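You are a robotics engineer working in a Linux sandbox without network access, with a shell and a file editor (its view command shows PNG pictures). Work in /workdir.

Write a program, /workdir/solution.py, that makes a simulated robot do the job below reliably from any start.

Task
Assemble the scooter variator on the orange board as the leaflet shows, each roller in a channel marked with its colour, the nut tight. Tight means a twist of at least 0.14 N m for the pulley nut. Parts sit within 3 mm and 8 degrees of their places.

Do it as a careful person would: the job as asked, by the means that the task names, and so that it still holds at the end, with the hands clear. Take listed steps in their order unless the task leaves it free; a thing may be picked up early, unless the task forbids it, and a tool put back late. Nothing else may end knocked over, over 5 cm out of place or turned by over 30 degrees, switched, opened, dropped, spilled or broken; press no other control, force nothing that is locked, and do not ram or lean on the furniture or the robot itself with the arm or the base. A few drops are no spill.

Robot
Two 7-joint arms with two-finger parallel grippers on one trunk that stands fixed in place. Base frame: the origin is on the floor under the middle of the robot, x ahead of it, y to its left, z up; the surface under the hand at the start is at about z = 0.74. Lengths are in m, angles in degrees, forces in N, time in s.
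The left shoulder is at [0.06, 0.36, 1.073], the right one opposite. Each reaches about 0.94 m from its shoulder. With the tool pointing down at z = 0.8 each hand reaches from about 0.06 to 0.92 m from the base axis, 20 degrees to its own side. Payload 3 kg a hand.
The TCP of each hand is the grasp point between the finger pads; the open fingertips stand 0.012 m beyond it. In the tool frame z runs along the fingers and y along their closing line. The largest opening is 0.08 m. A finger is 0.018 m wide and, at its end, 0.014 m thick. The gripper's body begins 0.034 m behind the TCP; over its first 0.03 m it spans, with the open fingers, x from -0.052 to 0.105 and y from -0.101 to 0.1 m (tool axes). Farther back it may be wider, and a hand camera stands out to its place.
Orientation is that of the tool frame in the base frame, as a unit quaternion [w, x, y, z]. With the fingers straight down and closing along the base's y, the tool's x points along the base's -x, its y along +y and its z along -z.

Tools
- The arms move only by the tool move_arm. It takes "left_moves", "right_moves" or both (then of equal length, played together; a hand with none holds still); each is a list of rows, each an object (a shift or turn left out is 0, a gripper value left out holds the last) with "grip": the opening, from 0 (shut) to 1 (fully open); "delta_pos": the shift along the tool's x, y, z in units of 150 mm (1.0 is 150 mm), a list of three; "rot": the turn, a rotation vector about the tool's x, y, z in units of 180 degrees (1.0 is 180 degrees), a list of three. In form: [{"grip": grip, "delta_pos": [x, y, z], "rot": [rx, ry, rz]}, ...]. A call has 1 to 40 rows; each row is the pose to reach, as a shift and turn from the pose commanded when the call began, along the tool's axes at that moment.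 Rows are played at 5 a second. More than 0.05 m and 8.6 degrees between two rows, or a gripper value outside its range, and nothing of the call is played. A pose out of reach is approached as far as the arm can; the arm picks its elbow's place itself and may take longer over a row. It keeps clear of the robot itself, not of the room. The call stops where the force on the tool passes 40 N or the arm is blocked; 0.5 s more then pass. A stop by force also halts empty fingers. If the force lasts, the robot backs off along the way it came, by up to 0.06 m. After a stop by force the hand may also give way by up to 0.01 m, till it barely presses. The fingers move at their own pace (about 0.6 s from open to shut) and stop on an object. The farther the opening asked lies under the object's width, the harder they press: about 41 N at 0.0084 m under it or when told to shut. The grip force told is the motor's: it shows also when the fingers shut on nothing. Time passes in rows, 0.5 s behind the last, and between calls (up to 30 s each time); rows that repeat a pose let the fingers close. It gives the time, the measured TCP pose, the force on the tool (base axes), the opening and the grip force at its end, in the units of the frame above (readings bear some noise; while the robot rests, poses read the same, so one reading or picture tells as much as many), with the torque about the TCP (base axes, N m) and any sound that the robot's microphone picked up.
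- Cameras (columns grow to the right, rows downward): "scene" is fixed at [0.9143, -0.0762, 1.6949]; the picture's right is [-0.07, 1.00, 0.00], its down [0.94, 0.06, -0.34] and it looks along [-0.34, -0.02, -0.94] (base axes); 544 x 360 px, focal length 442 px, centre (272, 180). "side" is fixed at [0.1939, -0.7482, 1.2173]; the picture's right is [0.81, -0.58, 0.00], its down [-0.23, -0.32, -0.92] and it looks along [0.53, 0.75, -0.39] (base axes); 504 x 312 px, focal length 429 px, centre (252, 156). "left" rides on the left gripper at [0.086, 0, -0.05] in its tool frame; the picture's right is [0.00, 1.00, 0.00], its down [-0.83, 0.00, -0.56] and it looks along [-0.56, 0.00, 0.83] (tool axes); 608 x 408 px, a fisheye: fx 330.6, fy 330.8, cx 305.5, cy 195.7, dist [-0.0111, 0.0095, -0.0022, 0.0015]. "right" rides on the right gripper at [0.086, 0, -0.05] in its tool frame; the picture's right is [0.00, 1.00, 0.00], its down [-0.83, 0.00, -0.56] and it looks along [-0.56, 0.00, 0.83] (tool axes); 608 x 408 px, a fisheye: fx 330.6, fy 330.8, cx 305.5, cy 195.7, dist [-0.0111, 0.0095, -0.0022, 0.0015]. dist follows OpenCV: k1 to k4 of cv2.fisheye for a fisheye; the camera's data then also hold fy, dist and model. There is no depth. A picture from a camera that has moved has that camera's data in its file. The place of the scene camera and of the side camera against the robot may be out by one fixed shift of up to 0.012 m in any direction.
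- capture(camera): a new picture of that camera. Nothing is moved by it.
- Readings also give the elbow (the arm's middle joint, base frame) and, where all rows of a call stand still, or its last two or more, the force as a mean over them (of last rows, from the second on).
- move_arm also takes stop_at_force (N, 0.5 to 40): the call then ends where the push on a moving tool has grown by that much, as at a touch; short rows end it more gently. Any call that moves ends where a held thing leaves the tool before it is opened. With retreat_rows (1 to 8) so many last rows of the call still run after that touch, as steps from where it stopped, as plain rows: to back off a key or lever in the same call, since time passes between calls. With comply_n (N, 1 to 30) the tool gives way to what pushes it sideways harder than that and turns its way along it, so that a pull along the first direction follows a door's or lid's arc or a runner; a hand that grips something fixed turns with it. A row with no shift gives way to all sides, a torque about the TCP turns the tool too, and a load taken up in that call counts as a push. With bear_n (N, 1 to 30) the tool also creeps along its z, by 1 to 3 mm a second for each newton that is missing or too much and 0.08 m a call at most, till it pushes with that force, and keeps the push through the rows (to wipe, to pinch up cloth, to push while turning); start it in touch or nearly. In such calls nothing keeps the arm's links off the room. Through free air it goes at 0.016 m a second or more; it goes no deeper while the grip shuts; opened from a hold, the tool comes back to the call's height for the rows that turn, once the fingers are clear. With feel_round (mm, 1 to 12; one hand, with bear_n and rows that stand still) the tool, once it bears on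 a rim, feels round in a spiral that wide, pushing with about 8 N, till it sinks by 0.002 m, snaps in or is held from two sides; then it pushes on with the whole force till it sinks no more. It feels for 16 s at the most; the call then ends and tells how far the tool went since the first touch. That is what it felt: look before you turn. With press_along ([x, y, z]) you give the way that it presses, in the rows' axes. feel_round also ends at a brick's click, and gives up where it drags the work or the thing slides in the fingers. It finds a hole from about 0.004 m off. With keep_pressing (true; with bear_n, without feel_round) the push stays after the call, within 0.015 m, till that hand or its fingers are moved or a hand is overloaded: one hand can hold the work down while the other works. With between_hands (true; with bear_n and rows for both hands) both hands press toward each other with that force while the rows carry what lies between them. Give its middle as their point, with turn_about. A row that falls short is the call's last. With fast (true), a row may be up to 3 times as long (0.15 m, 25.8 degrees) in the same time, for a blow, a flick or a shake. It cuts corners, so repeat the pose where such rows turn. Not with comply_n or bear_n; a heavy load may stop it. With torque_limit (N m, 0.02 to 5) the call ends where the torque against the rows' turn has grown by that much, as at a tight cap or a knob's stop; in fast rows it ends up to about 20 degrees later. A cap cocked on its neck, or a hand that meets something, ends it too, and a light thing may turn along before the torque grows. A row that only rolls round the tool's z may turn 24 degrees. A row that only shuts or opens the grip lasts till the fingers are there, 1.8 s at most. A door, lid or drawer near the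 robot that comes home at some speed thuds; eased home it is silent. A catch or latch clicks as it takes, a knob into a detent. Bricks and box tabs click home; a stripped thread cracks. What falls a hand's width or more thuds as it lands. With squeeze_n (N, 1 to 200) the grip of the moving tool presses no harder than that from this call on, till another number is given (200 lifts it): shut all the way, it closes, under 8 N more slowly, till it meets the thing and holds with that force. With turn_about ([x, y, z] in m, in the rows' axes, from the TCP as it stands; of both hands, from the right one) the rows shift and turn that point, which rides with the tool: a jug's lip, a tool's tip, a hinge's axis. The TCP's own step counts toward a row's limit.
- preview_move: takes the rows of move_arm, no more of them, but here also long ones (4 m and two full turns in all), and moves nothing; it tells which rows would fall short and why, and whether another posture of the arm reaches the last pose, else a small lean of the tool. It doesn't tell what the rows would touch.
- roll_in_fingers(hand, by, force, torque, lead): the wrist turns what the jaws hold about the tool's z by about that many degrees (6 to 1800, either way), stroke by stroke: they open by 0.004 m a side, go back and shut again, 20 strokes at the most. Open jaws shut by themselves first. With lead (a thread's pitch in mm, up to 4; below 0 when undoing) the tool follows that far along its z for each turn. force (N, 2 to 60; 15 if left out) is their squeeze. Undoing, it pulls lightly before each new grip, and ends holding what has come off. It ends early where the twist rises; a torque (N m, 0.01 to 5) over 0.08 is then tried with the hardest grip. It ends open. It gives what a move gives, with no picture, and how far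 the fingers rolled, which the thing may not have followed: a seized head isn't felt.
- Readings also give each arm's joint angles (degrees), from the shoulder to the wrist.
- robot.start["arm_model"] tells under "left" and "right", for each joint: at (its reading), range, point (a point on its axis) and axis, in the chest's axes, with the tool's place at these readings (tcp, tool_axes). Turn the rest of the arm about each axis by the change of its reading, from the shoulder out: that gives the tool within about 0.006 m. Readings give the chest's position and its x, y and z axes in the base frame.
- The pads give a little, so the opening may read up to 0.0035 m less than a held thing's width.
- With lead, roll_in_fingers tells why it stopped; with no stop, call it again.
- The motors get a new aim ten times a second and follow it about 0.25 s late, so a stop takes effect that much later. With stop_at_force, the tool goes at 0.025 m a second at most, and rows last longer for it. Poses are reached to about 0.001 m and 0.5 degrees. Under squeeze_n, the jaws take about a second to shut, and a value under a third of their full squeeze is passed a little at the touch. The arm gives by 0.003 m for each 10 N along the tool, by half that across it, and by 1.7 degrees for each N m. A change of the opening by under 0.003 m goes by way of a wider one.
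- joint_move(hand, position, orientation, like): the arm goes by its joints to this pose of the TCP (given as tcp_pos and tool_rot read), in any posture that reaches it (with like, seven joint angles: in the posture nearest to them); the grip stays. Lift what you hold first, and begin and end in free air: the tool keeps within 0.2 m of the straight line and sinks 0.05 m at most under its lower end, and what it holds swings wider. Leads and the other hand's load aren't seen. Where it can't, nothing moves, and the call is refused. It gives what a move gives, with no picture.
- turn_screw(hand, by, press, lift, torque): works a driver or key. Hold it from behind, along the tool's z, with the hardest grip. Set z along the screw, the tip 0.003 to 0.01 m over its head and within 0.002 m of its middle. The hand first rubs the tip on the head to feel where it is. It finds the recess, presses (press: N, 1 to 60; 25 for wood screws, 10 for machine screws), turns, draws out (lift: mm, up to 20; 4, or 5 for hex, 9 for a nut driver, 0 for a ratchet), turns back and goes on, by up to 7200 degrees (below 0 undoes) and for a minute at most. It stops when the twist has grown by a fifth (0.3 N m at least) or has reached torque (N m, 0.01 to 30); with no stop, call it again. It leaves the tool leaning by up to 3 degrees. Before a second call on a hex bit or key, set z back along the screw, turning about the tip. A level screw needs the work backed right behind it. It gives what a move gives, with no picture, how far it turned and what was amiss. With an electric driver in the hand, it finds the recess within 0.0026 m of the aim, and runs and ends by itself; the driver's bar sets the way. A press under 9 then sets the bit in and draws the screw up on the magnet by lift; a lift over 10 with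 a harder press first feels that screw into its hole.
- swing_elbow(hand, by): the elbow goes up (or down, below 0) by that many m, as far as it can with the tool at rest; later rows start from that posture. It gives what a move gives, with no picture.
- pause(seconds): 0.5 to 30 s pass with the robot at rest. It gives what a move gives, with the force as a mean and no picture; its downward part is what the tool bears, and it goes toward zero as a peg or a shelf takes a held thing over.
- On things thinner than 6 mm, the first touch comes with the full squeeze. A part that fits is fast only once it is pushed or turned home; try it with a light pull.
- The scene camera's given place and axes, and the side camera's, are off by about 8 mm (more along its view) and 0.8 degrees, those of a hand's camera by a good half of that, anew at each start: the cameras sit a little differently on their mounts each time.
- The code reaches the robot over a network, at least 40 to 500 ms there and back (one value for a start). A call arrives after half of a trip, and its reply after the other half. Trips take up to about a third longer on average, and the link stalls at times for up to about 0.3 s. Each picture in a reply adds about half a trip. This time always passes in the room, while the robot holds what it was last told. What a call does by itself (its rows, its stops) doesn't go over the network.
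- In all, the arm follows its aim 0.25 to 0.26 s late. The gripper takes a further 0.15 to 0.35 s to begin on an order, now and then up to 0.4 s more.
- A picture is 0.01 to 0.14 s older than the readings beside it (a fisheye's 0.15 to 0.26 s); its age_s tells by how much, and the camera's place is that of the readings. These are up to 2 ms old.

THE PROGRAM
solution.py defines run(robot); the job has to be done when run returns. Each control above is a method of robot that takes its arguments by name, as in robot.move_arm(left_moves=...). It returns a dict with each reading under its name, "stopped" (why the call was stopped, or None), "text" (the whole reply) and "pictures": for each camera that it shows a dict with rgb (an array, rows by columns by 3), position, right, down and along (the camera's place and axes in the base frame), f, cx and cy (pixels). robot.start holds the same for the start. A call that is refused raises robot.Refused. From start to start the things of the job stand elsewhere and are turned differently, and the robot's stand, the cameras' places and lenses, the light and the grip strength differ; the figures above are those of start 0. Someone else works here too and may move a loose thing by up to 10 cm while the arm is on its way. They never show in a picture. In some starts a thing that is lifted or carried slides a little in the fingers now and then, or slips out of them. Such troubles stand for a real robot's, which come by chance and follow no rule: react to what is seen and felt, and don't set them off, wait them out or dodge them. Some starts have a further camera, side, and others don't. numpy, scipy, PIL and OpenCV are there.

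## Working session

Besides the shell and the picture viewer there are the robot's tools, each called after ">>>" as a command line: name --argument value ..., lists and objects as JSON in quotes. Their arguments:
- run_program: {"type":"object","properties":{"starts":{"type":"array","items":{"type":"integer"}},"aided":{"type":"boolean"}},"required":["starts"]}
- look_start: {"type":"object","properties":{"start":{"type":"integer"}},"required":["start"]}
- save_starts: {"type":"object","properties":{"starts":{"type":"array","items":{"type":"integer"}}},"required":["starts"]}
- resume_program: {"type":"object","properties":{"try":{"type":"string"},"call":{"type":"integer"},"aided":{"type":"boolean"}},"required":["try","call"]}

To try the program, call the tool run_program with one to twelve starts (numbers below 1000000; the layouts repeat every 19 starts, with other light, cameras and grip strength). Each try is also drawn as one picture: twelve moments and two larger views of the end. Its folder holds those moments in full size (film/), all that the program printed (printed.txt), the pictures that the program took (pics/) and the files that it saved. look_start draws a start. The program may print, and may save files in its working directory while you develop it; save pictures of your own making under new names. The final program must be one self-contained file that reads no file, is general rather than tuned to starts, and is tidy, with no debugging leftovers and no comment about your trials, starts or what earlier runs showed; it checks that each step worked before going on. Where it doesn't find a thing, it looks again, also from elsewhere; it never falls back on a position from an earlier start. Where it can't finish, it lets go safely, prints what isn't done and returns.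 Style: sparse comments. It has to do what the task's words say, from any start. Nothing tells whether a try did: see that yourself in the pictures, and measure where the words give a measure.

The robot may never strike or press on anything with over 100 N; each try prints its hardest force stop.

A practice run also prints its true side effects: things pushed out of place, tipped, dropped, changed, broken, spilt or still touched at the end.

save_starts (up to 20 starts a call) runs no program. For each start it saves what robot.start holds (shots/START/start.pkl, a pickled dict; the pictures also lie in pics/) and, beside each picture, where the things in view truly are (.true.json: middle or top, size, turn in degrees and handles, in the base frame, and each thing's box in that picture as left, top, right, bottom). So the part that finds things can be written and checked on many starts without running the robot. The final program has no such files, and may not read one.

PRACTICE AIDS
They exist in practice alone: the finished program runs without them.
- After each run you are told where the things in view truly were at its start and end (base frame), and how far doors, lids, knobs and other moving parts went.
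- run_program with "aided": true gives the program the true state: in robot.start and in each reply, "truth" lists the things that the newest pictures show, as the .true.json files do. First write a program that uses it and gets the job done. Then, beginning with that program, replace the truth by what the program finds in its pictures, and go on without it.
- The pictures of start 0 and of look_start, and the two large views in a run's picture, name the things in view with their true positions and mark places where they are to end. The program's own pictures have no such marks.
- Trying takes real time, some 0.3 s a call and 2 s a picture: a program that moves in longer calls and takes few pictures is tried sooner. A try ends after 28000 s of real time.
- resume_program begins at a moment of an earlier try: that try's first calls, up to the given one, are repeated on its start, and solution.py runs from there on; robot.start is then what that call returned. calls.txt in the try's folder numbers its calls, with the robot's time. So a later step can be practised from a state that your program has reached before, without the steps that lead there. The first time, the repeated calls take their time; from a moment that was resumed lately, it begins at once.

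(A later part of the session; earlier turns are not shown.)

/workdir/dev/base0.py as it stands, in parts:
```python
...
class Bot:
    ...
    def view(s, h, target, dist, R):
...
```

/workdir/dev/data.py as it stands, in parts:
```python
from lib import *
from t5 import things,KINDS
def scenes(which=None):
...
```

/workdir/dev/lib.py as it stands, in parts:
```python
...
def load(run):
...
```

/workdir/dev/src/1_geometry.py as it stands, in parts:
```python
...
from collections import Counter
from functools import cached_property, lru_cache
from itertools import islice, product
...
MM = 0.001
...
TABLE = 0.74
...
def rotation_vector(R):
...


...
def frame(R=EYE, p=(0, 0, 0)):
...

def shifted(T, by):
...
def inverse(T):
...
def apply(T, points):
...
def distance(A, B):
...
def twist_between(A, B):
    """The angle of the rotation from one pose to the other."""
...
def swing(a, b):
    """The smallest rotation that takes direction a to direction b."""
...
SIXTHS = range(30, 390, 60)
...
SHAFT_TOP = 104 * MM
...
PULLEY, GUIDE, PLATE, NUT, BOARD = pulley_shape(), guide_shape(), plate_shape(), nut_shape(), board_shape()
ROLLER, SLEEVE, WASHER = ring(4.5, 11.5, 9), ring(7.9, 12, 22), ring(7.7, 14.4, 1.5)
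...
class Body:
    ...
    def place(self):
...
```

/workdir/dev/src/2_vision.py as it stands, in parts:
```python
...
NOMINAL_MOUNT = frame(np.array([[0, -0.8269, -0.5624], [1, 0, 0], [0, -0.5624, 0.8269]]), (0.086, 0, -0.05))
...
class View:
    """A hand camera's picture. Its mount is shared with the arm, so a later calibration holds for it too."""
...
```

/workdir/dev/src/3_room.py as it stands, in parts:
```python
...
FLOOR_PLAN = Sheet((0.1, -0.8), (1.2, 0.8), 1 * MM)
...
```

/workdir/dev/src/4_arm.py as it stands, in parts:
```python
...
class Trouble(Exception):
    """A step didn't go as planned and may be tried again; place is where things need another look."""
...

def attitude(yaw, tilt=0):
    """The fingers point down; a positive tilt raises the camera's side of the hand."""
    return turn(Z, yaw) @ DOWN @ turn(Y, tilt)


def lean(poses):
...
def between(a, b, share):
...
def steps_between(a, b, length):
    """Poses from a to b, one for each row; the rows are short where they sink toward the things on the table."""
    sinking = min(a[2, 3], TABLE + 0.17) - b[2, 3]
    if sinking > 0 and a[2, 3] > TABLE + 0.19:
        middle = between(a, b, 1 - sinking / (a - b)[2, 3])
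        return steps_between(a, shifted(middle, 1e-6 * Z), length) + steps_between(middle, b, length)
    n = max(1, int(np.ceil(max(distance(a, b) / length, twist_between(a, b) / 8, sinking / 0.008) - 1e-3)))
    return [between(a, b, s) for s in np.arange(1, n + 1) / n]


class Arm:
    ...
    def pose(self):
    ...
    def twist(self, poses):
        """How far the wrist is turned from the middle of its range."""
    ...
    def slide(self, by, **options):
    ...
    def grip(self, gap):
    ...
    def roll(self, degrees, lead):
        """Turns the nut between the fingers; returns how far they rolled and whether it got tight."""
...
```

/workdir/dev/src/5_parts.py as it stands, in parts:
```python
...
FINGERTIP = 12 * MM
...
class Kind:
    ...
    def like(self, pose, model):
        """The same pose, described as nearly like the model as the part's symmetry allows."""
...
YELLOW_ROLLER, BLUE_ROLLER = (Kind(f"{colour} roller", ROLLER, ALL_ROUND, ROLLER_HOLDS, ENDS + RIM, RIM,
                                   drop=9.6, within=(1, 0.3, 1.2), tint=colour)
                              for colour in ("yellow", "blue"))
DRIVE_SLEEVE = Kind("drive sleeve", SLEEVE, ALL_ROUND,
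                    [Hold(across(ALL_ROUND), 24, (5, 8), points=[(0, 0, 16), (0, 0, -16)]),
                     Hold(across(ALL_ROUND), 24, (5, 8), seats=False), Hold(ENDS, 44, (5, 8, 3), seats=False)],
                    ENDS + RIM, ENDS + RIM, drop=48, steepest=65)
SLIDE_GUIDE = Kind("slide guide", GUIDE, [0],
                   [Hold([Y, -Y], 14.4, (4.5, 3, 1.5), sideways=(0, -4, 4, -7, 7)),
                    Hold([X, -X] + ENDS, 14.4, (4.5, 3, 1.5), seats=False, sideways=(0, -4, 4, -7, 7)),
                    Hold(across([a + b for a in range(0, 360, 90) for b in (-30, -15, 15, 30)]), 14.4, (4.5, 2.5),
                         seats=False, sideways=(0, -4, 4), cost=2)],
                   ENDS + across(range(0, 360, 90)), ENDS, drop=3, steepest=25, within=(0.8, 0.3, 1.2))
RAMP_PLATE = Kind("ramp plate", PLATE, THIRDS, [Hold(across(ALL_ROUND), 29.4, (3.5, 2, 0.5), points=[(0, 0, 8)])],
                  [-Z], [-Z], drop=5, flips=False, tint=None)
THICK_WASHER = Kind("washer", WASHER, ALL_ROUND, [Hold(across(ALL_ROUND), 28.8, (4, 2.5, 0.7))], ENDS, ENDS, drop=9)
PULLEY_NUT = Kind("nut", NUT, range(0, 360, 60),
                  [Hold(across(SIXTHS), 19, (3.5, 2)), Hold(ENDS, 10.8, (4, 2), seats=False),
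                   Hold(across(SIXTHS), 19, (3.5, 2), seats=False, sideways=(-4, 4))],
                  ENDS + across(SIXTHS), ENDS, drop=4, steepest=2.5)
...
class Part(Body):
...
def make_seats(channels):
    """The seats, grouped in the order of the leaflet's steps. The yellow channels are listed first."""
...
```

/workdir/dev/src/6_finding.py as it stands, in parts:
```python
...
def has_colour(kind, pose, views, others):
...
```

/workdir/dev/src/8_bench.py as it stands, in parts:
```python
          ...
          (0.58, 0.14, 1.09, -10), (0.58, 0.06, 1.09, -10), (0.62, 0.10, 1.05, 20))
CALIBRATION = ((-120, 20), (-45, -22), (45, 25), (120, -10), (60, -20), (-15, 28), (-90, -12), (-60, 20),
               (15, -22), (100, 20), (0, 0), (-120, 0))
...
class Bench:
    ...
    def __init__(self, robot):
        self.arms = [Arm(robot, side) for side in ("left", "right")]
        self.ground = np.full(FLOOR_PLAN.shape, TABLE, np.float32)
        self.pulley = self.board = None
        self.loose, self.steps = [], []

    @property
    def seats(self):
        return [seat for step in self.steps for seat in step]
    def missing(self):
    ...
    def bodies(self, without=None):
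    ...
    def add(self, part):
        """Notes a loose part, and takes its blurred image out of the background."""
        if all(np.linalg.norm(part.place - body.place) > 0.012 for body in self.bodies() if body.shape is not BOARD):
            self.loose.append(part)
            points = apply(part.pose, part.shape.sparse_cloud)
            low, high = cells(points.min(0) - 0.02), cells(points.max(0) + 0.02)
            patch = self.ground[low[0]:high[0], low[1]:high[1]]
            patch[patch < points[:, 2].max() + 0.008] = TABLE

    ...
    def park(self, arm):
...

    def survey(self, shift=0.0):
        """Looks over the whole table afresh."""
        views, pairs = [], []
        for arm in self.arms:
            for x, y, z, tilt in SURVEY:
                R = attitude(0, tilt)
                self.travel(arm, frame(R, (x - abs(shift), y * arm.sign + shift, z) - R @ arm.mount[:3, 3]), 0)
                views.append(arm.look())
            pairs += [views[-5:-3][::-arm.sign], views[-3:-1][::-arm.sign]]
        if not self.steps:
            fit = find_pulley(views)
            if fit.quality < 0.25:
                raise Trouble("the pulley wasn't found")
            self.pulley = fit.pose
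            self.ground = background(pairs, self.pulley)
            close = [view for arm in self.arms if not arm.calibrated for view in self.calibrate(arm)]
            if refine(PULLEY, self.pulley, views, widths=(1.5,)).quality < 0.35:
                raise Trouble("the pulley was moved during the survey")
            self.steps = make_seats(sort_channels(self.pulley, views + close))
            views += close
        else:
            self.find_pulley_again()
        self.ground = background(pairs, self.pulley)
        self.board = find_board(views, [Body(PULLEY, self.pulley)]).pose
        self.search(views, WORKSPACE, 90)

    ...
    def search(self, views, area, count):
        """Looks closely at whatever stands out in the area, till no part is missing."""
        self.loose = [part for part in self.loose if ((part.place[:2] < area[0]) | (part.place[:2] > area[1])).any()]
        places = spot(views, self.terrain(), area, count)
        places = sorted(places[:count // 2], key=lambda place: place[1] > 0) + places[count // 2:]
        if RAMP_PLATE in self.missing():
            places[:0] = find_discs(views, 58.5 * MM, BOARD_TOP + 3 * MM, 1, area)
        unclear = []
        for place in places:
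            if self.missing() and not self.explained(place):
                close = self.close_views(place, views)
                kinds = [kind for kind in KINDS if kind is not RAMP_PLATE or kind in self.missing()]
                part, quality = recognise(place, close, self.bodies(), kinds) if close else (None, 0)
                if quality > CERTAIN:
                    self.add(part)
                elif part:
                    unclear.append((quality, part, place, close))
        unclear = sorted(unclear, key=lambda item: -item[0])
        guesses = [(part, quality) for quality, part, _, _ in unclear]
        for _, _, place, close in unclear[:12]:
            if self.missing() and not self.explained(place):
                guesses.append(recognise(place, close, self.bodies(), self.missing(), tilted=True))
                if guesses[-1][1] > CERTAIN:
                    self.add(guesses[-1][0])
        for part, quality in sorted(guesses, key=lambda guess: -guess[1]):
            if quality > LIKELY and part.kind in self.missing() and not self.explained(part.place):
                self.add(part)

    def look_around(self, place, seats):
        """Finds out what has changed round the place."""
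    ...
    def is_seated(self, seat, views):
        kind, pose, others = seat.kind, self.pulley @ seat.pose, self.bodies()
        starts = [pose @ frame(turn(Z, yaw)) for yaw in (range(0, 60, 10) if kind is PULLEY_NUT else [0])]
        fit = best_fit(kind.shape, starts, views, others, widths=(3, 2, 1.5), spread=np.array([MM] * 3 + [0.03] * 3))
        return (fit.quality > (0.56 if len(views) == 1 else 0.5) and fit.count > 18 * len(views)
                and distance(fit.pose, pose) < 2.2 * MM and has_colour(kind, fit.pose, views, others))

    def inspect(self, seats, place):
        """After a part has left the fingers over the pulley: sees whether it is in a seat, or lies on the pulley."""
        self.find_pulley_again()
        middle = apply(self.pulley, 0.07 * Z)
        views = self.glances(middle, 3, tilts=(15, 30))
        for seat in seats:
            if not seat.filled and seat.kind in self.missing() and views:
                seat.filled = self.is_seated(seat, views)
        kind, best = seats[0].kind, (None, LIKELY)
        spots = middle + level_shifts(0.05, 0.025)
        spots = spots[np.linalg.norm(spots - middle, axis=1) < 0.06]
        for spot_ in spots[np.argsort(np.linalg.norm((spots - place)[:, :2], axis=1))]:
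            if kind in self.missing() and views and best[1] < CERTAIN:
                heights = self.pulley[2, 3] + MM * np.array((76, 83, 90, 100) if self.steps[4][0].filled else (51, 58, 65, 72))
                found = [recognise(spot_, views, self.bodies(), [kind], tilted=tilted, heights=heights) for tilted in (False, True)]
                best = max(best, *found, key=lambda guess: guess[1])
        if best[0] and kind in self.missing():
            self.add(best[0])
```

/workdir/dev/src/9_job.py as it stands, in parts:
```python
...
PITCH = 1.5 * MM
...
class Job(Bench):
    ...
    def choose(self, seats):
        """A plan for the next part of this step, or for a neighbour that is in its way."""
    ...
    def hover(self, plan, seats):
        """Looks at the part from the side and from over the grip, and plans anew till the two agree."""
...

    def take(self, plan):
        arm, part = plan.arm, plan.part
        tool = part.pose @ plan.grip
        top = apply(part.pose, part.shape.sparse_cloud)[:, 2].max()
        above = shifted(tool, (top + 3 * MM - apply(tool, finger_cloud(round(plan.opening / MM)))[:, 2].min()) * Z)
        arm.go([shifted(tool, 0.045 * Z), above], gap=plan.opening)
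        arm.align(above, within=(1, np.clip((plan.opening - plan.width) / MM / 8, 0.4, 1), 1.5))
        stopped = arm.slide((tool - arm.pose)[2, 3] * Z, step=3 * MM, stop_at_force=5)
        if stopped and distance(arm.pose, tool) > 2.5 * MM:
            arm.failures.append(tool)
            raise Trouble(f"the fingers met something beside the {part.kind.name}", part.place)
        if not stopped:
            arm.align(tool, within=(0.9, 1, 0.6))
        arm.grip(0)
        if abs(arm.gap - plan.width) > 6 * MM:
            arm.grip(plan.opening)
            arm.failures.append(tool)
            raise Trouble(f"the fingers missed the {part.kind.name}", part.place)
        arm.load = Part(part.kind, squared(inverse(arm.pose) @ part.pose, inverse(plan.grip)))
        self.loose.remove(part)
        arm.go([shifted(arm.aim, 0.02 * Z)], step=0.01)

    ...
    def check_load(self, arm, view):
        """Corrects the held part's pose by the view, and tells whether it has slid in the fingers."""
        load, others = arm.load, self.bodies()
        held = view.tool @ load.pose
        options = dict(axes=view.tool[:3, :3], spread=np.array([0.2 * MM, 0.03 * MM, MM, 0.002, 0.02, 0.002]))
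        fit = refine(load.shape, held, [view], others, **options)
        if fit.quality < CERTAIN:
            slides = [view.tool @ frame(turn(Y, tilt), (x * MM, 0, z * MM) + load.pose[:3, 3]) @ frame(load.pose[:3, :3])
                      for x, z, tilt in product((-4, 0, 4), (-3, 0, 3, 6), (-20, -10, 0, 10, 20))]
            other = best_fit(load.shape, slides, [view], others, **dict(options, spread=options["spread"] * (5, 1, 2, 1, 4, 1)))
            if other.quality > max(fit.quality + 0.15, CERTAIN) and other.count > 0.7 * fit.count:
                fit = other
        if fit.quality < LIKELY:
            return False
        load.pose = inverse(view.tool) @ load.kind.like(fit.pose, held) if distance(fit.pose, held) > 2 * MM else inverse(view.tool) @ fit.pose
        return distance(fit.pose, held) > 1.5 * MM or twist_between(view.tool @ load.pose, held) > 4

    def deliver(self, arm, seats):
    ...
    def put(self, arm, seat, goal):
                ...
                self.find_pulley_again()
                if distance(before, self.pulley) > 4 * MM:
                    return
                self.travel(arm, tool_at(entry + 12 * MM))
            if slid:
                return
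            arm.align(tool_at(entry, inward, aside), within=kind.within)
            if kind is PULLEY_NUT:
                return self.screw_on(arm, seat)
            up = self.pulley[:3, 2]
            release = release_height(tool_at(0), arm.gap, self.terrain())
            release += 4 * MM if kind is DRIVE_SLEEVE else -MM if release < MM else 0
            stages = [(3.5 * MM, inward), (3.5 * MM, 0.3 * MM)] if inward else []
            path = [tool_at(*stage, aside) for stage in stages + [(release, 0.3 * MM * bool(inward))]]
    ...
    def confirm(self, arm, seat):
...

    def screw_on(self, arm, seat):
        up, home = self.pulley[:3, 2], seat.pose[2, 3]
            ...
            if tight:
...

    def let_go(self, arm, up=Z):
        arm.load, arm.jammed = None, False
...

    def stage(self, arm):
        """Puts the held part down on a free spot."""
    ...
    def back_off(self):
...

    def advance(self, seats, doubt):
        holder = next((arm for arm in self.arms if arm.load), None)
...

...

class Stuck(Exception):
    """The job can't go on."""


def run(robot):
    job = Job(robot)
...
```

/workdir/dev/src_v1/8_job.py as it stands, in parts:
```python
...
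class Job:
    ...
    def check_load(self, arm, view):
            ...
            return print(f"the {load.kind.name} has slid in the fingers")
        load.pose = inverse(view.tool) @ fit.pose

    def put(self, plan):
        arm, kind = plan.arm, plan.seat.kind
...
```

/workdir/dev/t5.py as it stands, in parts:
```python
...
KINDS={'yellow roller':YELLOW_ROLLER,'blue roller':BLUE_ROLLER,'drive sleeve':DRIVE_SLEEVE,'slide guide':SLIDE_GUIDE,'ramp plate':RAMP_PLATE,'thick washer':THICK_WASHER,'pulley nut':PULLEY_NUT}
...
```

```bash
cd /workdir && python3 - <<'EOF'
import re
def sub(path, a, b, n=1):
    s=open(path).read()
    assert s.count(a)>=1, (path, a)
    assert n!=1 or s.count(a)==1, (path,a,s.count(a))
    open(path,'w').write(s.replace(a,b))
A='dev/src/4_arm.py'; B='dev/src/8_bench.py'; J='dev/src/9_job.py'
sub(A,'''def attitude(''','''class Stuck(Exception):
    """The job can't go on."""


def attitude(''')
sub(A,'''    sinking = min(a[2, 3], TABLE + 0.17) - b[2, 3]
    if sinking > 0 and a[2, 3] > TABLE + 0.19:
        middle = between(a, b, 1 - sinking / (a - b)[2, 3])
        return steps_between(a, shifted(middle, 1e-6 * Z), length) + steps_between(middle, b, length)
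''','''    sinking = min(a[2, 3], TABLE + 0.17) - b[2, 3]
    if sinking > MM and a[2, 3] > TABLE + 0.19:
        middle = between(a, b, 1 - sinking / (a - b)[2, 3])
        return steps_between(a, middle, length) + steps_between(middle, b, length)
''')
sub(B,'''        self.loose, self.steps = [], []
''','''        self.loose, self.steps = [], []
        self.surveys = 0
        self.nut_tight = False
''')
sub(B,'''        if all(np.linalg.norm(part.place - body.place) > 0.012 for body in self.bodies() if body.shape is not BOARD):
''','''        if all(distance(part.pose, body.pose) > (0.012 if body.shape is part.shape else 0.005) for body in self.bodies()):
''')
sub(B,'''    def survey(self, shift=0.0):
        """Looks over the whole table afresh."""
        views, pairs = [], []
''','''    def survey(self):
        """Looks over the whole table afresh, each time from a little elsewhere."""
        if self.surveys == len(SURVEY_SHIFTS):
            raise Stuck("not everything was found on the table")
        views, pairs, shift = [], [], SURVEY_SHIFTS[self.surveys]
        self.surveys += 1
''')
sub(B,'''CALIBRATION = (''','''SURVEY_SHIFTS = 0, 0.03, -0.03, 0.06, 0.015, -0.015, 0.045
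CALIBRATION = (''')
sub(B,'''        return (fit.quality > (0.56 if len(views) == 1 else 0.5) and fit.count > 18 * len(views)
                and distance(fit.pose, pose) < 2.2 * MM and has_colour(kind, fit.pose, views, others))
''','''        return (fit.quality > (0.56 if len(views) == 1 else 0.5) and fit.count > 18 * len(views)
                and distance(fit.pose, pose) < 2.2 * MM and has_colour(kind, fit.pose, views, others)
                and (kind is not PULLEY_NUT or self.nut_tight))
''')
sub(B,'spot_','guess',n=0)
s=open(B).read()
s=s.replace('''                best = max(best, *found, key=lambda guess: guess[1])''','''                best = max(best, *found, key=lambda item: item[1])''')
open(B,'w').write(s)
sub(J,'spot_','place',n=0)
sub(J,'''        load.pose = inverse(view.tool) @ load.kind.like(fit.pose, held) if distance(fit.pose, held) > 2 * MM else inverse(view.tool) @ fit.pose
        return distance(fit.pose, held) > 1.5 * MM or twist_between(view.tool @ load.pose, held) > 4
''','''        load.pose = inverse(view.tool) @ fit.pose
        return distance(fit.pose, held) > 1.5 * MM or twist_between(fit.pose, held) > 4
''')
sub(J,'''    def take(self, plan):
        arm, part = plan.arm, plan.part
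''','''    def straddle(self, plan):
        """Brings the open fingers down round the part."""
        arm, part = plan.arm, plan.part
''')
sub(J,'''            arm.align(tool, within=(0.9, 1, 0.6))
        arm.grip(0)
        if abs(arm.gap - plan.width) > 6 * MM:
            arm.grip(plan.opening)
            arm.failures.append(tool)
''','''            arm.align(tool, within=(0.9, 1, 0.6))

    def take(self, plan):
        arm, part = plan.arm, plan.part
        arm.grip(0)
        if abs(arm.gap - plan.width) > 6 * MM:
            arm.grip(plan.opening)
            arm.failures.append(arm.aim)
''')
sub(J,'''                return self.screw_on(arm, seat)
''','''                return self.start_nut(arm, seat)
''')
s=open(J).read()
i=s.index('    def screw_on('); j=s.index('    def let_go(')
s=s[:i]+'''    def start_nut(self, arm, seat):
        arm.slide(-0.014 * self.pulley[:3, 2], step=2 * MM, stop_at_force=4)
        height = (inverse(self.pulley) @ arm.pose @ arm.load.pose)[2, 3]
        if height > SHAFT_TOP + 3 * MM:
            raise Trouble("the nut doesn't sit on the shaft's tip")
        arm.load = None
        self.screw_down(arm, seat, height)

    def screw_down(self, arm, seat, height):
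        """Rolls the nut down from that height till it is tight, and keeps the fingers on it as it goes."""
        up, home = self.pulley[:3, 2], seat.pose[2, 3]
        for _ in range(10):
            rolled, self.nut_tight = arm.roll(720, np.clip((height - home) / 2, 0.2 * MM, PITCH) / MM)
            height = max(home, height - PITCH * rolled / 360)
            if self.nut_tight:
                break
            R = swing(arm.aim[:3, 2], -up) @ arm.aim[:3, :3]
            arm.align(frame(R, apply(self.pulley, (height - 3.8 * MM + FINGERTIP) * Z)), within=0.7)
        self.let_go(arm, up)
        self.confirm(arm, seat)

'''+s[j:]
i=s.index('    def advance(')
s=s[:i]+'''    def fetch(self, seats):
        plan = self.hover(self.choose(seats), seats)
        self.straddle(plan)
        local = inverse(self.pulley) @ plan.part.pose
        if plan.part.kind is PULLEY_NUT and np.hypot(*local[:2, 3]) < 2.5 * MM:
            self.loose.remove(plan.part)
            self.screw_down(plan.arm, seats[0], local[2, 3])
        else:
            self.take(plan)

    def advance(self, seats, trouble):
        """Does the next thing toward filling these seats."""
        if trouble:
            self.back_off()
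        holder = next((arm for arm in self.arms if arm.load), None)
        if holder:
            self.deliver(holder, seats)
        elif seats and trouble and trouble.place is not None:
            self.look_around(trouble.place, seats)
        elif seats and any(part.kind is seats[0].kind for part in self.loose):
            self.fetch(seats)
        else:
            self.survey()

    def persist(self, done, step=()):
        trouble = None
        for _ in range(14 + 8 * len(step)):
            if done():
                return
            try:
                self.advance([seat for seat in step if not seat.filled], trouble)
                trouble = None
            except Trouble as error:
                print(f"{error}; trying again")
                trouble = error
        if not done():
            raise Stuck(trouble or "a step keeps going wrong")

    def assemble(self):
        self.persist(lambda: self.steps)
        for step in self.steps:
            self.persist(lambda: all(seat.filled for seat in step), step)

    def finish(self):
        """Empties the hands and takes them clear."""
        for arm in self.arms:
            with suppress(Trouble):
                if arm.load:
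                    self.stage(arm)
            with suppress(Trouble):
                if arm.load:
                    arm.slide(-0.3 * Z, stop_at_force=4)
                    self.let_go(arm)
            with suppress(Trouble):
                self.park(arm)


def run(robot):
    job = Job(robot)
    try:
        job.assemble()
        print("the variator is assembled and the nut is tight")
    except Exception as reason:
        undone = Counter(seat.kind.name for seat in job.seats if not seat.filled)
        print(f"not finished ({reason}); not fitted: {dict(undone) or 'any part'}")
    job.finish()
'''
open(J,'w').write(s)
sub('dev/src/1_geometry.py','from functools','from contextlib import suppress\nfrom functools')
EOF
sed -i 's/^KINDS=/NAMES=/; s/in KINDS/in NAMES/' dev/t5.py; sed -i 's/things,KINDS/things,NAMES/' dev/data.py
cat > dev/hook.py <<'EOF'


# ================= DEV
import pickle, time, json, traceback, sys
NAMES={'yellow roller':YELLOW_ROLLER,'blue roller':BLUE_ROLLER,'drive sleeve':DRIVE_SLEEVE,'slide guide':SLIDE_GUIDE,'ramp plate':RAMP_PLATE,'thick washer':THICK_WASHER,'pulley nut':PULLEY_NUT}
SHAPES={id(PULLEY):'pulley',id(GUIDE):'guide',id(PLATE):'plate',id(NUT):'nut',id(BOARD):'board',id(ROLLER):'roller',id(SLEEVE):'sleeve',id(WASHER):'washer'}
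np.set_printoptions(precision=1,suppress=True,linewidth=170)
cv2.setNumThreads(1)
VIEWS=[]; SPY=[None]; JOB=[None]
LOGF=open('log.txt','w')
def log(*a): print(*a,file=LOGF,flush=True)
def pp(T): return f"{np.round(T[:3,3]*1000,1)} r{np.round(np.degrees(rotation_vector(T[:3,:3])),1)}"
def vn(views): return ','.join(str(getattr(v,'n','?')) for v in views[-4:])
def stamp(): return f"#{SPY[0].n} t={SPY[0].t:.0f} cpu={time.process_time():.0f}"
def true_near(place):
    T=[t for t in (SPY[0].truth or []) if 'centre' in t]
    if not T: return ''
    t=min(T,key=lambda t:np.linalg.norm(np.array(t['centre'])-place))
    return f"<{t['name']} {(np.array(t['centre'])-place)*1000} tilt {t.get('tilt')}>"
class Spy:
    def __init__(s,r): s._r=r; s.start=r.start; s.Refused=r.Refused; s.n=0; s.t=0; s.truth=r.start.get('truth'); SPY[0]=s
    def __getattr__(s,k):
        f=getattr(s._r,k)
        def g(**kw):
            try: r=f(**kw)
            except s.Refused as e:
                log('  REFUSED',k,e); raise
            s.n+=1; s.t=r.get('time') or s.t
            if 'truth' in r: s.truth=r['truth']
            h='left' if 'left_moves' in kw or kw.get('hand')=='left' else 'right'
            if k=='roll_in_fingers': log(f'  #{s.n} roll lead={kw["lead"]:.2f} rolled={r.get("fingers rolled")} z={r[h+"_tcp_pos"][2]*1000:.1f} gap={r[h+"_finger_gap"]} {r["stopped"]}')
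            elif r.get('stopped') or 'bear_n' in kw or k=='joint_move': log(f'  #{s.n} {k} stopped={str(r["stopped"])[:60]} F={r.get(h+"_contact_force")} gap={r.get(h+"_finger_gap")} at {r.get(h+"_tcp_pos")}')
            if 'out of reach' in r.get('text',''): log('  REACH',[l for l in r['text'].split('\n') if 'reach' in l],r[h+'_joint angles'])
            return r
        return g
def wrap(owner,name,after=None,before=None):
    f=getattr(owner,name) if owner else globals()[name]
    def g(*a,**k):
        if before: before(*a,**k)
        r=f(*a,**k)
        if after: after(r,*a,**k)
        return r
    if owner: setattr(owner,name,g)
    else: globals()[name]=g
def _look(v,s):
    VIEWS.append(dict(pic=f'{SPY[0].n+1:03d}_{s.side}.png',f=v.focal,c=v.centre,dist=v.dist,tool=v.tool,gap=s.gap,side=s.side,mount=v.mount.copy(),truth=SPY[0].truth,
        pulley=JOB[0].pulley,board=JOB[0].board,loose=[(p.kind.name,p.pose) for p in JOB[0].loose],filled=[q.filled for q in JOB[0].seats],seats=[q.pose for q in JOB[0].seats],load=s.load and (s.load.kind.name,s.load.pose))); v.n=len(VIEWS)-1
    if v.n%10==0: pickle.dump(VIEWS,open('views.pkl','wb'))
wrap(Arm,'look',_look)
def _refine(f,shape,start,views,*a,**k):
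    c=sys._getframe(2).f_code.co_name
    if c in('check_load','refit_pulley','refit','survey'): log(f'  {c} v{vn(views)} q={f.quality:.2f} n={f.count} d={pp(inverse(start)@f.pose)}')
wrap(None,'refine',_refine)
def _best(f,shape,poses,views,*a,**k):
    c=sys._getframe(2).f_code.co_name
    if c in('is_seated','check_load'): log(f'  {c} {SHAPES.get(id(shape))} v{vn(views)} q={f.quality:.2f} n={f.count} local={(inverse(JOB[0].pulley)@f.pose)[:3,3]*1000} d={distance(f.pose,poses[0])*1000:.1f} {true_near(f.pose[:3,3])}')
wrap(None,'best_fit',_best)
wrap(None,'recognise',lambda r,place,views,others,kinds=KINDS,**k: log(f'  recognise {place[:2]*1000} v{vn(views)} {k.get("tilted","")} -> {r[0] and r[0].kind.name} q={r[1]:.2f} {true_near(r[0].place if r[0] else place)}'))
wrap(None,'find_pulley',lambda f,views,*a,**k: log(f'  find_pulley v{vn(views)} q={f.quality:.2f} n={f.count} {pp(f.pose)}'))
wrap(None,'calibrate',lambda r,*a: log(f'  calibrate err={r[2]:.2f} mount {pp(inverse(NOMINAL_MOUNT)@r[0])} pulley {pp(r[1])}'))
wrap(None,'make_seats',lambda r,c: log('  channels',c))
wrap(None,'find_board',lambda r,*c: log(f'  board q={r.quality:.2f}',pp(r.pose)))
wrap(Bench,'add',lambda r,s,p: log(f'  ADD {p.kind.name} {pp(p.pose)} {"" if p in s.loose else "REJECTED"}'))
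wrap(Bench,'search',lambda r,s,*a: log(f'SEARCHED {stamp()} missing',{k.name:n for k,n in s.missing().items()}))
for n in('survey','find_pulley_again','inspect'): wrap(Bench,n,before=lambda s,*a,n=n: log(n.upper(),stamp()))
wrap(Bench,'look_around',before=lambda s,p,*a: log('LOOK_AROUND',stamp(),p*1000))
def _plan(p): return f'{p.part.kind.name} {p.arm.side} at {p.part.place*1000} cost {p.cost:.1f} width {p.width*1000:.1f} open {p.opening*1000:.1f} lean {lean(p.part.pose@p.grip):.0f} twist {p.arm.twist(p.part.pose@p.grip):.0f}'
wrap(Job,'choose',lambda p,*a: log('CHOOSE',stamp(),_plan(p)))
wrap(Job,'hover',lambda p,*a: log('  hover',_plan(p),true_near(p.part.place)))
wrap(Job,'take',lambda r,s,p: log(f'  took gap {p.arm.gap*1000:.1f} load {p.arm.load.pose[:3,3]*1000}'))
wrap(Job,'put',before=lambda s,arm,seat,goal: log('PUT',stamp(),seat.kind.name,goal[:3,3]*1000))
wrap(Job,'stage',before=lambda s,arm: log('STAGE',stamp(),arm.load.kind.name))
def _let(s,arm,*a):
    if arm.load: log(f'  let_go at local {(inverse(s.pulley)@arm.pose@arm.load.pose)[:3,3]*1000} gap {arm.gap*1000:.1f}')
wrap(Job,'let_go',before=_let)
_align=Arm.align
def align(s,T,**k):
    n=s.robot.n; _align(s,T,**k); log(f"  align {s.robot.n-n} err {(inverse(T)@s.pose)[:3,3]*1000}")
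Arm.align=align
_init=Trouble.__init__
def init(s,m,place=None):
    _init(s,m,place); log('TROUBLE',stamp(),m,None if place is None else place*1000)
Trouble.__init__=init
wrap(Job,'__init__',lambda r,s,*a: JOB.__setitem__(0,s))
_assemble=Job.assemble
def assemble(s):
    try: _assemble(s)
    except Exception:
        log(traceback.format_exc()); raise
Job.assemble=assemble
_run=run
def run(robot):
    try: _run(Spy(robot))
    finally:
        log('END',stamp()); pickle.dump(VIEWS,open('views.pkl','wb'))
EOF
cat >> dev/lib.py <<'EOF'
def views2(run,which=None):
    V=[]; D=pickle.load(open(glob.glob(f'/workdir/runs/{run}/views.pkl')[0],'rb'))
    last={d['side']:d['mount'] for d in D}
    for i,d in enumerate(D):
        if which is not None and i not in which: V.append(None); continue
        rgb=cv2.imread(f'/workdir/runs/{run}/pics/{d["pic"]}')[...,::-1]
        v=View(dict(rgb=rgb,f=d['f'][0],fy=d['f'][1],cx=d['c'][0],cy=d['c'][1],dist=d['dist']),d['tool'],d['gap'],last[d['side']]); v.n=i; v.hand=d['side']; v.truth=d['truth']; v.d=d; V.append(v)
    return V
BYNAME={k.name:k for k in KINDS}
def bench(v):
    b=Job.__new__(Job); d=v.d; b.arms=[]; b.pulley=d['pulley']; b.board=d['board']; b.loose=[Part(BYNAME[n],p) for n,p in d['loose']]; b.nut_tight=True
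    b.ground=np.full(FLOOR_PLAN.shape,TABLE,np.float32); b.steps=make_seats(list(SIXTHS)) if d['seats'] else []
    for s,p,f in zip(b.seats,d['seats'],d['filled']): s.pose=p; s.filled=f
    return b
EOF
dev/build.sh hook.py
```

```text
1902 solution.py
```

>>> run_program --starts '[0,7,9]' --aided true

```text
start 0: the program ran to its end; ended at 1972 s after 903 calls; force stops 10, the hardest at 46 N; side effects: none; picture: runs/017_start0/film.png
truly, at the start (base frame, m): variator pulley middle [0.751, -0.102, 0.804], turned -102.0 degrees; yellow roller middle [0.66, 0.14, 0.763], turned 180.0 degrees; blue roller middle [0.73, 0.14, 0.763], turned 180.0 degrees; yellow roller middle [0.66, 0.082, 0.763], turned 180.0 degrees; blue roller middle [0.73, 0.082, 0.763], turned 180.0 degrees; yellow roller middle [0.66, 0.024, 0.763], turned 180.0 degrees; blue roller middle [0.73, 0.024, 0.763], turned 180.0 degrees; slide guide middle [0.613, -0.044, 0.759], turned 159.0 degrees; slide guide middle [0.857, -0.161, 0.759], turned 127.0 degrees; slide guide middle [0.602, 0.034, 0.759], turned -131.0 degrees; drive sleeve middle [0.672, -0.388, 0.774], turned -177.0 degrees; ramp plate middle [0.472, -0.131, 0.746], turned -161.0 degrees; thick washer middle [0.645, -0.295, 0.762], turned -90.0 degrees; pulley nut middle [0.783, -0.367, 0.757], turned 146.0 degrees; orange t-shirt middle [0.858, 0.297, 0.784]
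truly, at the end (base frame, m): 
truly, parts that move: green flat box left front ear turns from 90 (shut) to 0 (open) degrees: -0 at the start, -0 to -0 on the way, -0 at the end
rying again
the left arm was stopped: out of reach; trying again
the left arm was stopped: out of reach; trying again
the left arm was stopped: stopped in row 1 (left hand): the force on the tool passed its limit at 41 N (the readings are from after the stop); the commanded pose is now the measured one; trying again
the left arm was stopped: stopped in row 1 (left hand): the force on the tool passed its limit at 42 N (the readings are from after the stop); the commanded pose is now the measured one; trying again
the left arm was stopped: stopped in row 1 (left hand): the force on the tool passed its limit at 43 N (the readings are from after the stop); the commanded pose is now the measured one; trying again
the left arm was stopped: stopped in row 1 (left hand): the force on the tool passed its limit at 46 N (the readings are from after the stop); the commanded pose is now the measured one; trying again
the left arm was stopped: stopped in row 1 (left hand): the force on the tool passed its limit at 41 N (the readings are from after the stop); the commanded pose is now the measured one; trying again
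the left arm was stopped: stopped in row 1 (left hand): the force on the tool passed its limit at 41 N (the readings are from after the stop); the commanded pose is now the measured one; trying again
the left arm doesn't get to its place; trying again
the left arm was stopped: stopped in row 1 (left hand): the force on the tool passed its limit at 45 N (the readings are from after the stop); the commanded pose is now the measured one; trying again
the left arm was stopped: stopped in row 1 (left hand): the force on the tool passed its limit at 45 N (the readings are from after the stop); the commanded pose is now the measured one; trying again
the left arm was stopped: stopped in row 1 (left hand): the force on the tool passed its limit at 42 N (the readings are from after the stop); the commanded pose is now the measured one; trying again
the left arm was stopped: stopped in row 1 (left hand): the force on the tool passed its limit at 46 N (the readings are from after the stop); the commanded pose is now the measured one; trying again
not finished (the left arm was stopped: stopped in row 1 (left hand): the force on the tool passed its limit at 46 N (the readings are from after the stop); the commanded pose is now the measured one); not fitted: {'yellow roller': 3, 'blue roller': 3, 'drive sleeve': 1, 'slide guide': 3, 'ramp plate': 1, 'washer': 1, 'nut': 1}

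start 7: the program ran to its end; ended at 2747 s after 1351 calls; force stops 0; side effects: none; picture: runs/017_start7/film.png
truly, at the start (base frame, m): variator pulley middle [0.702, 0.034, 0.804], turned -88.0 degrees; yellow roller middle [0.61, 0.29, 0.763], turned -180.0 degrees; blue roller middle [0.68, 0.29, 0.763], turned -180.0 degrees; yellow roller middle [0.61, 0.232, 0.763], turned -180.0 degrees; blue roller middle [0.68, 0.232, 0.763], turned -180.0 degrees; yellow roller middle [0.61, 0.174, 0.763], turned -180.0 degrees; blue roller middle [0.68, 0.174, 0.763], turned -180.0 degrees; slide guide middle [0.792, 0.067, 0.759], turned 2.0 degrees; slide guide middle [0.833, -0.056, 0.747], turned -97.0 degrees; slide guide middle [0.625, 0.139, 0.759], turned -1.0 degrees; drive sleeve middle [0.763, 0.171, 0.774], turned -44.0 degrees; ramp plate middle [0.424, -0.23, 0.746], turned -156.0 degrees; thick washer middle [0.595, -0.145, 0.762], turned -90.0 degrees; pulley nut middle [0.681, -0.237, 0.757], turned -168.0 degrees; orange job board middle [0.68, 0.045, 0.753], turned -90.0 degrees
truly, at the end (base frame, m): variator pulley middle [0.704, 0.033, 0.804], turned -88.0 degrees; yellow roller middle [0.677, 0.048, 0.814], turned 152.0 degrees; blue roller middle [0.678, 0.017, 0.813], turned 33.0 degrees; yellow roller middle [0.705, 0.002, 0.813], turned 92.0 degrees; blue roller middle [0.731, 0.018, 0.814], turned 152.0 degrees; yellow roller middle [0.73, 0.049, 0.814], turned 32.0 degrees; blue roller middle [0.681, 0.174, 0.763], turned -180.0 degrees; slide guide middle [0.793, 0.067, 0.759], turned 2.0 degrees; slide guide middle [0.833, -0.056, 0.747], turned -97.0 degrees; slide guide middle [0.626, 0.139,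 0.759], turned -1.0 degrees; drive sleeve middle [0.752, 0.228, 0.774], turned -41.0 degrees; ramp plate middle [0.424, -0.23, 0.746], turned -156.0 degrees; thick washer middle [0.596, -0.145, 0.762], turned -90.0 degrees; pulley nut middle [0.682, -0.237, 0.757], turned -168.0 degrees; spark plug carton middle [0.565, -0.48, 0.751], turned -90.0 degrees; green flat box left front ear middle [0.401, -0.589, 0.741], turned to -0.0 degrees (shut 90.0, open 0.0)
truly, parts that move: green flat box left front ear turns from 90 (shut) to 0 (open) degrees: -0 at the start, -0 to -0 on the way, -0 at the end; green flat box left back ear turns from 90 (shut) to 0 (open) degrees: 0 at the start, 0 to 0 on the way, 0 at the end; green flat box left lid wing turns from 90 (shut) to 0 (open) degrees: 0 at the start, 0 to 0 on the way, 0 at the end; green flat box wall top turns from 90 (shut) to 0 (open) degrees: -0 at the start, -0 to -0 on the way, -0 at the end; green flat box left side turns from 90 (shut) to 0 (open) degrees: 0 at the start, 0 to 0 on the way, 0 at the end; green flat box lid flap turns from 90 (shut) to 0 (open) degrees: 0 at the start, 0 to 0 on the way, 0 at the end
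the yellow roller jams over its seat; trying again
the yellow roller isn't where it was; trying again
the yellow roller isn't where it was; trying again
the yellow roller isn't where it was; trying again
the left arm doesn't get to its place; trying again
the blue roller jams over its seat; trying again
the blue roller isn't where it was; trying again
the blue roller isn't where it was; trying again
the blue roller isn't where it was; trying again
the blue roller isn't where it was; trying again
the blue roller isn't where it was; trying again
the blue roller isn't where it was; trying again
the blue roller isn't where it was; trying again
there is no room to grip the blue roller; trying again
there is no room to grip the blue roller; trying again
the left arm doesn't get to its place; trying again
there is no room to grip the blue roller; trying again
not finished (a step keeps going wrong); not fitted: {'blue roller': 1, 'drive sleeve': 1, 'slide guide': 3, 'ramp plate': 1, 'washer': 1, 'nut': 1}

start 9: the program ran to its end; ended at 2248 s after 938 calls; force stops 0; side effects: none; picture: runs/017_start9/film.png
truly, at the start (base frame, m): variator pulley middle [0.553, 0.027, 0.802], turned -177.0 degrees; yellow roller middle [0.611, 0.24, 0.763], turned -180.0 degrees; blue roller middle [0.681, 0.24, 0.763], turned -180.0 degrees; yellow roller middle [0.611, 0.182, 0.763], turned -180.0 degrees; blue roller middle [0.681, 0.182, 0.763], turned -180.0 degrees; yellow roller middle [0.611, 0.124, 0.763], turned -180.0 degrees; blue roller middle [0.681, 0.124, 0.763], turned -180.0 degrees; slide guide middle [0.729, 0.191, 0.759], turned -8.0 degrees; slide guide middle [0.789, 0.238, 0.759], turned 36.0 degrees; slide guide middle [0.555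, 0.269, 0.759], turned 36.0 degrees; drive sleeve middle [0.513, -0.28, 0.752], turned 88.0 degrees; ramp plate middle [0.739, -0.087, 0.758], turned -148.0 degrees; thick washer middle [0.595, -0.195, 0.762], turned -90.0 degrees; pulley nut middle [0.665, -0.351, 0.745], turned -41.0 degrees; orange job board middle [0.68, -0.005, 0.753], turned -90.0 degrees; orange t-shirt middle [0.808, 0.397, 0.784]
truly, at the end (base frame, m): variator pulley middle [0.553, 0.027, 0.802], turned -177.0 degrees; yellow roller middle [0.569, 0.0, 0.812], turned 113.0 degrees; blue roller middle [0.681, 0.24, 0.763], turned -180.0 degrees; yellow roller middle [0.567, 0.054, 0.812], turned -119.0 degrees; blue roller middle [0.474, -0.182, 0.751], turned -7.0 degrees; yellow roller middle [0.61, 0.124, 0.764], turned 0.0 degrees; blue roller middle [0.458, 0.239, 0.752], turned 163.0 degrees; slide guide middle [0.729, 0.191, 0.759], turned -8.0 degrees; slide guide middle [0.789, 0.238, 0.759], turned 36.0 degrees; slide guide middle [0.555, 0.269, 0.759], turned 36.0 degrees; drive sleeve middle [0.513, -0.28, 0.752], turned 88.0 degrees; ramp plate middle [0.739, -0.087, 0.758], turned -148.0 degrees; thick washer middle [0.595, -0.195, 0.762], turned -90.0 degrees; pulley nut middle [0.665, -0.351, 0.745], turned -41.0 degrees; spark plug carton middle [0.565, -0.53, 0.751], turned -90.0 degrees; green flat box left front ear middle [0.401, -0.639, 0.741], turned to -0.0 degrees (shut 90.0, open 0.0)
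truly, parts that move: green flat box left front ear turns from 90 (shut) to 0 (open) degrees: -0 at the start, -0 to -0 on the way, -0 at the end; green flat box left lid wing turns from 90 (shut) to 0 (open) degrees: 0 at the start, 0 to 0 on the way, 0 at the end
the yellow roller slipped out of the fingers; trying again
there is no room to grip the yellow roller; trying again
there is no room to grip the yellow roller; trying again
there is no room to grip the yellow roller; trying again
there is no room to grip the yellow roller; trying again
there is no room to grip the yellow roller; trying again
there is no room to grip the yellow roller; trying again
there is no room to grip the yellow roller; trying again
there is no room to grip the yellow roller; trying again
there is no room to grip the yellow roller; trying again
there is no room to grip the yellow roller; trying again
there is no room to grip the yellow roller; trying again
there is no room to grip the yellow roller; trying again
there is no room to grip the yellow roller; trying again
there is no room to grip the yellow roller; trying again
not finished (there is no room to grip the yellow roller); not fitted: {'yellow roller': 1, 'blue roller': 3, 'drive sleeve': 1, 'slide guide': 3, 'ramp plate': 1, 'washer': 1, 'nut': 1}
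```

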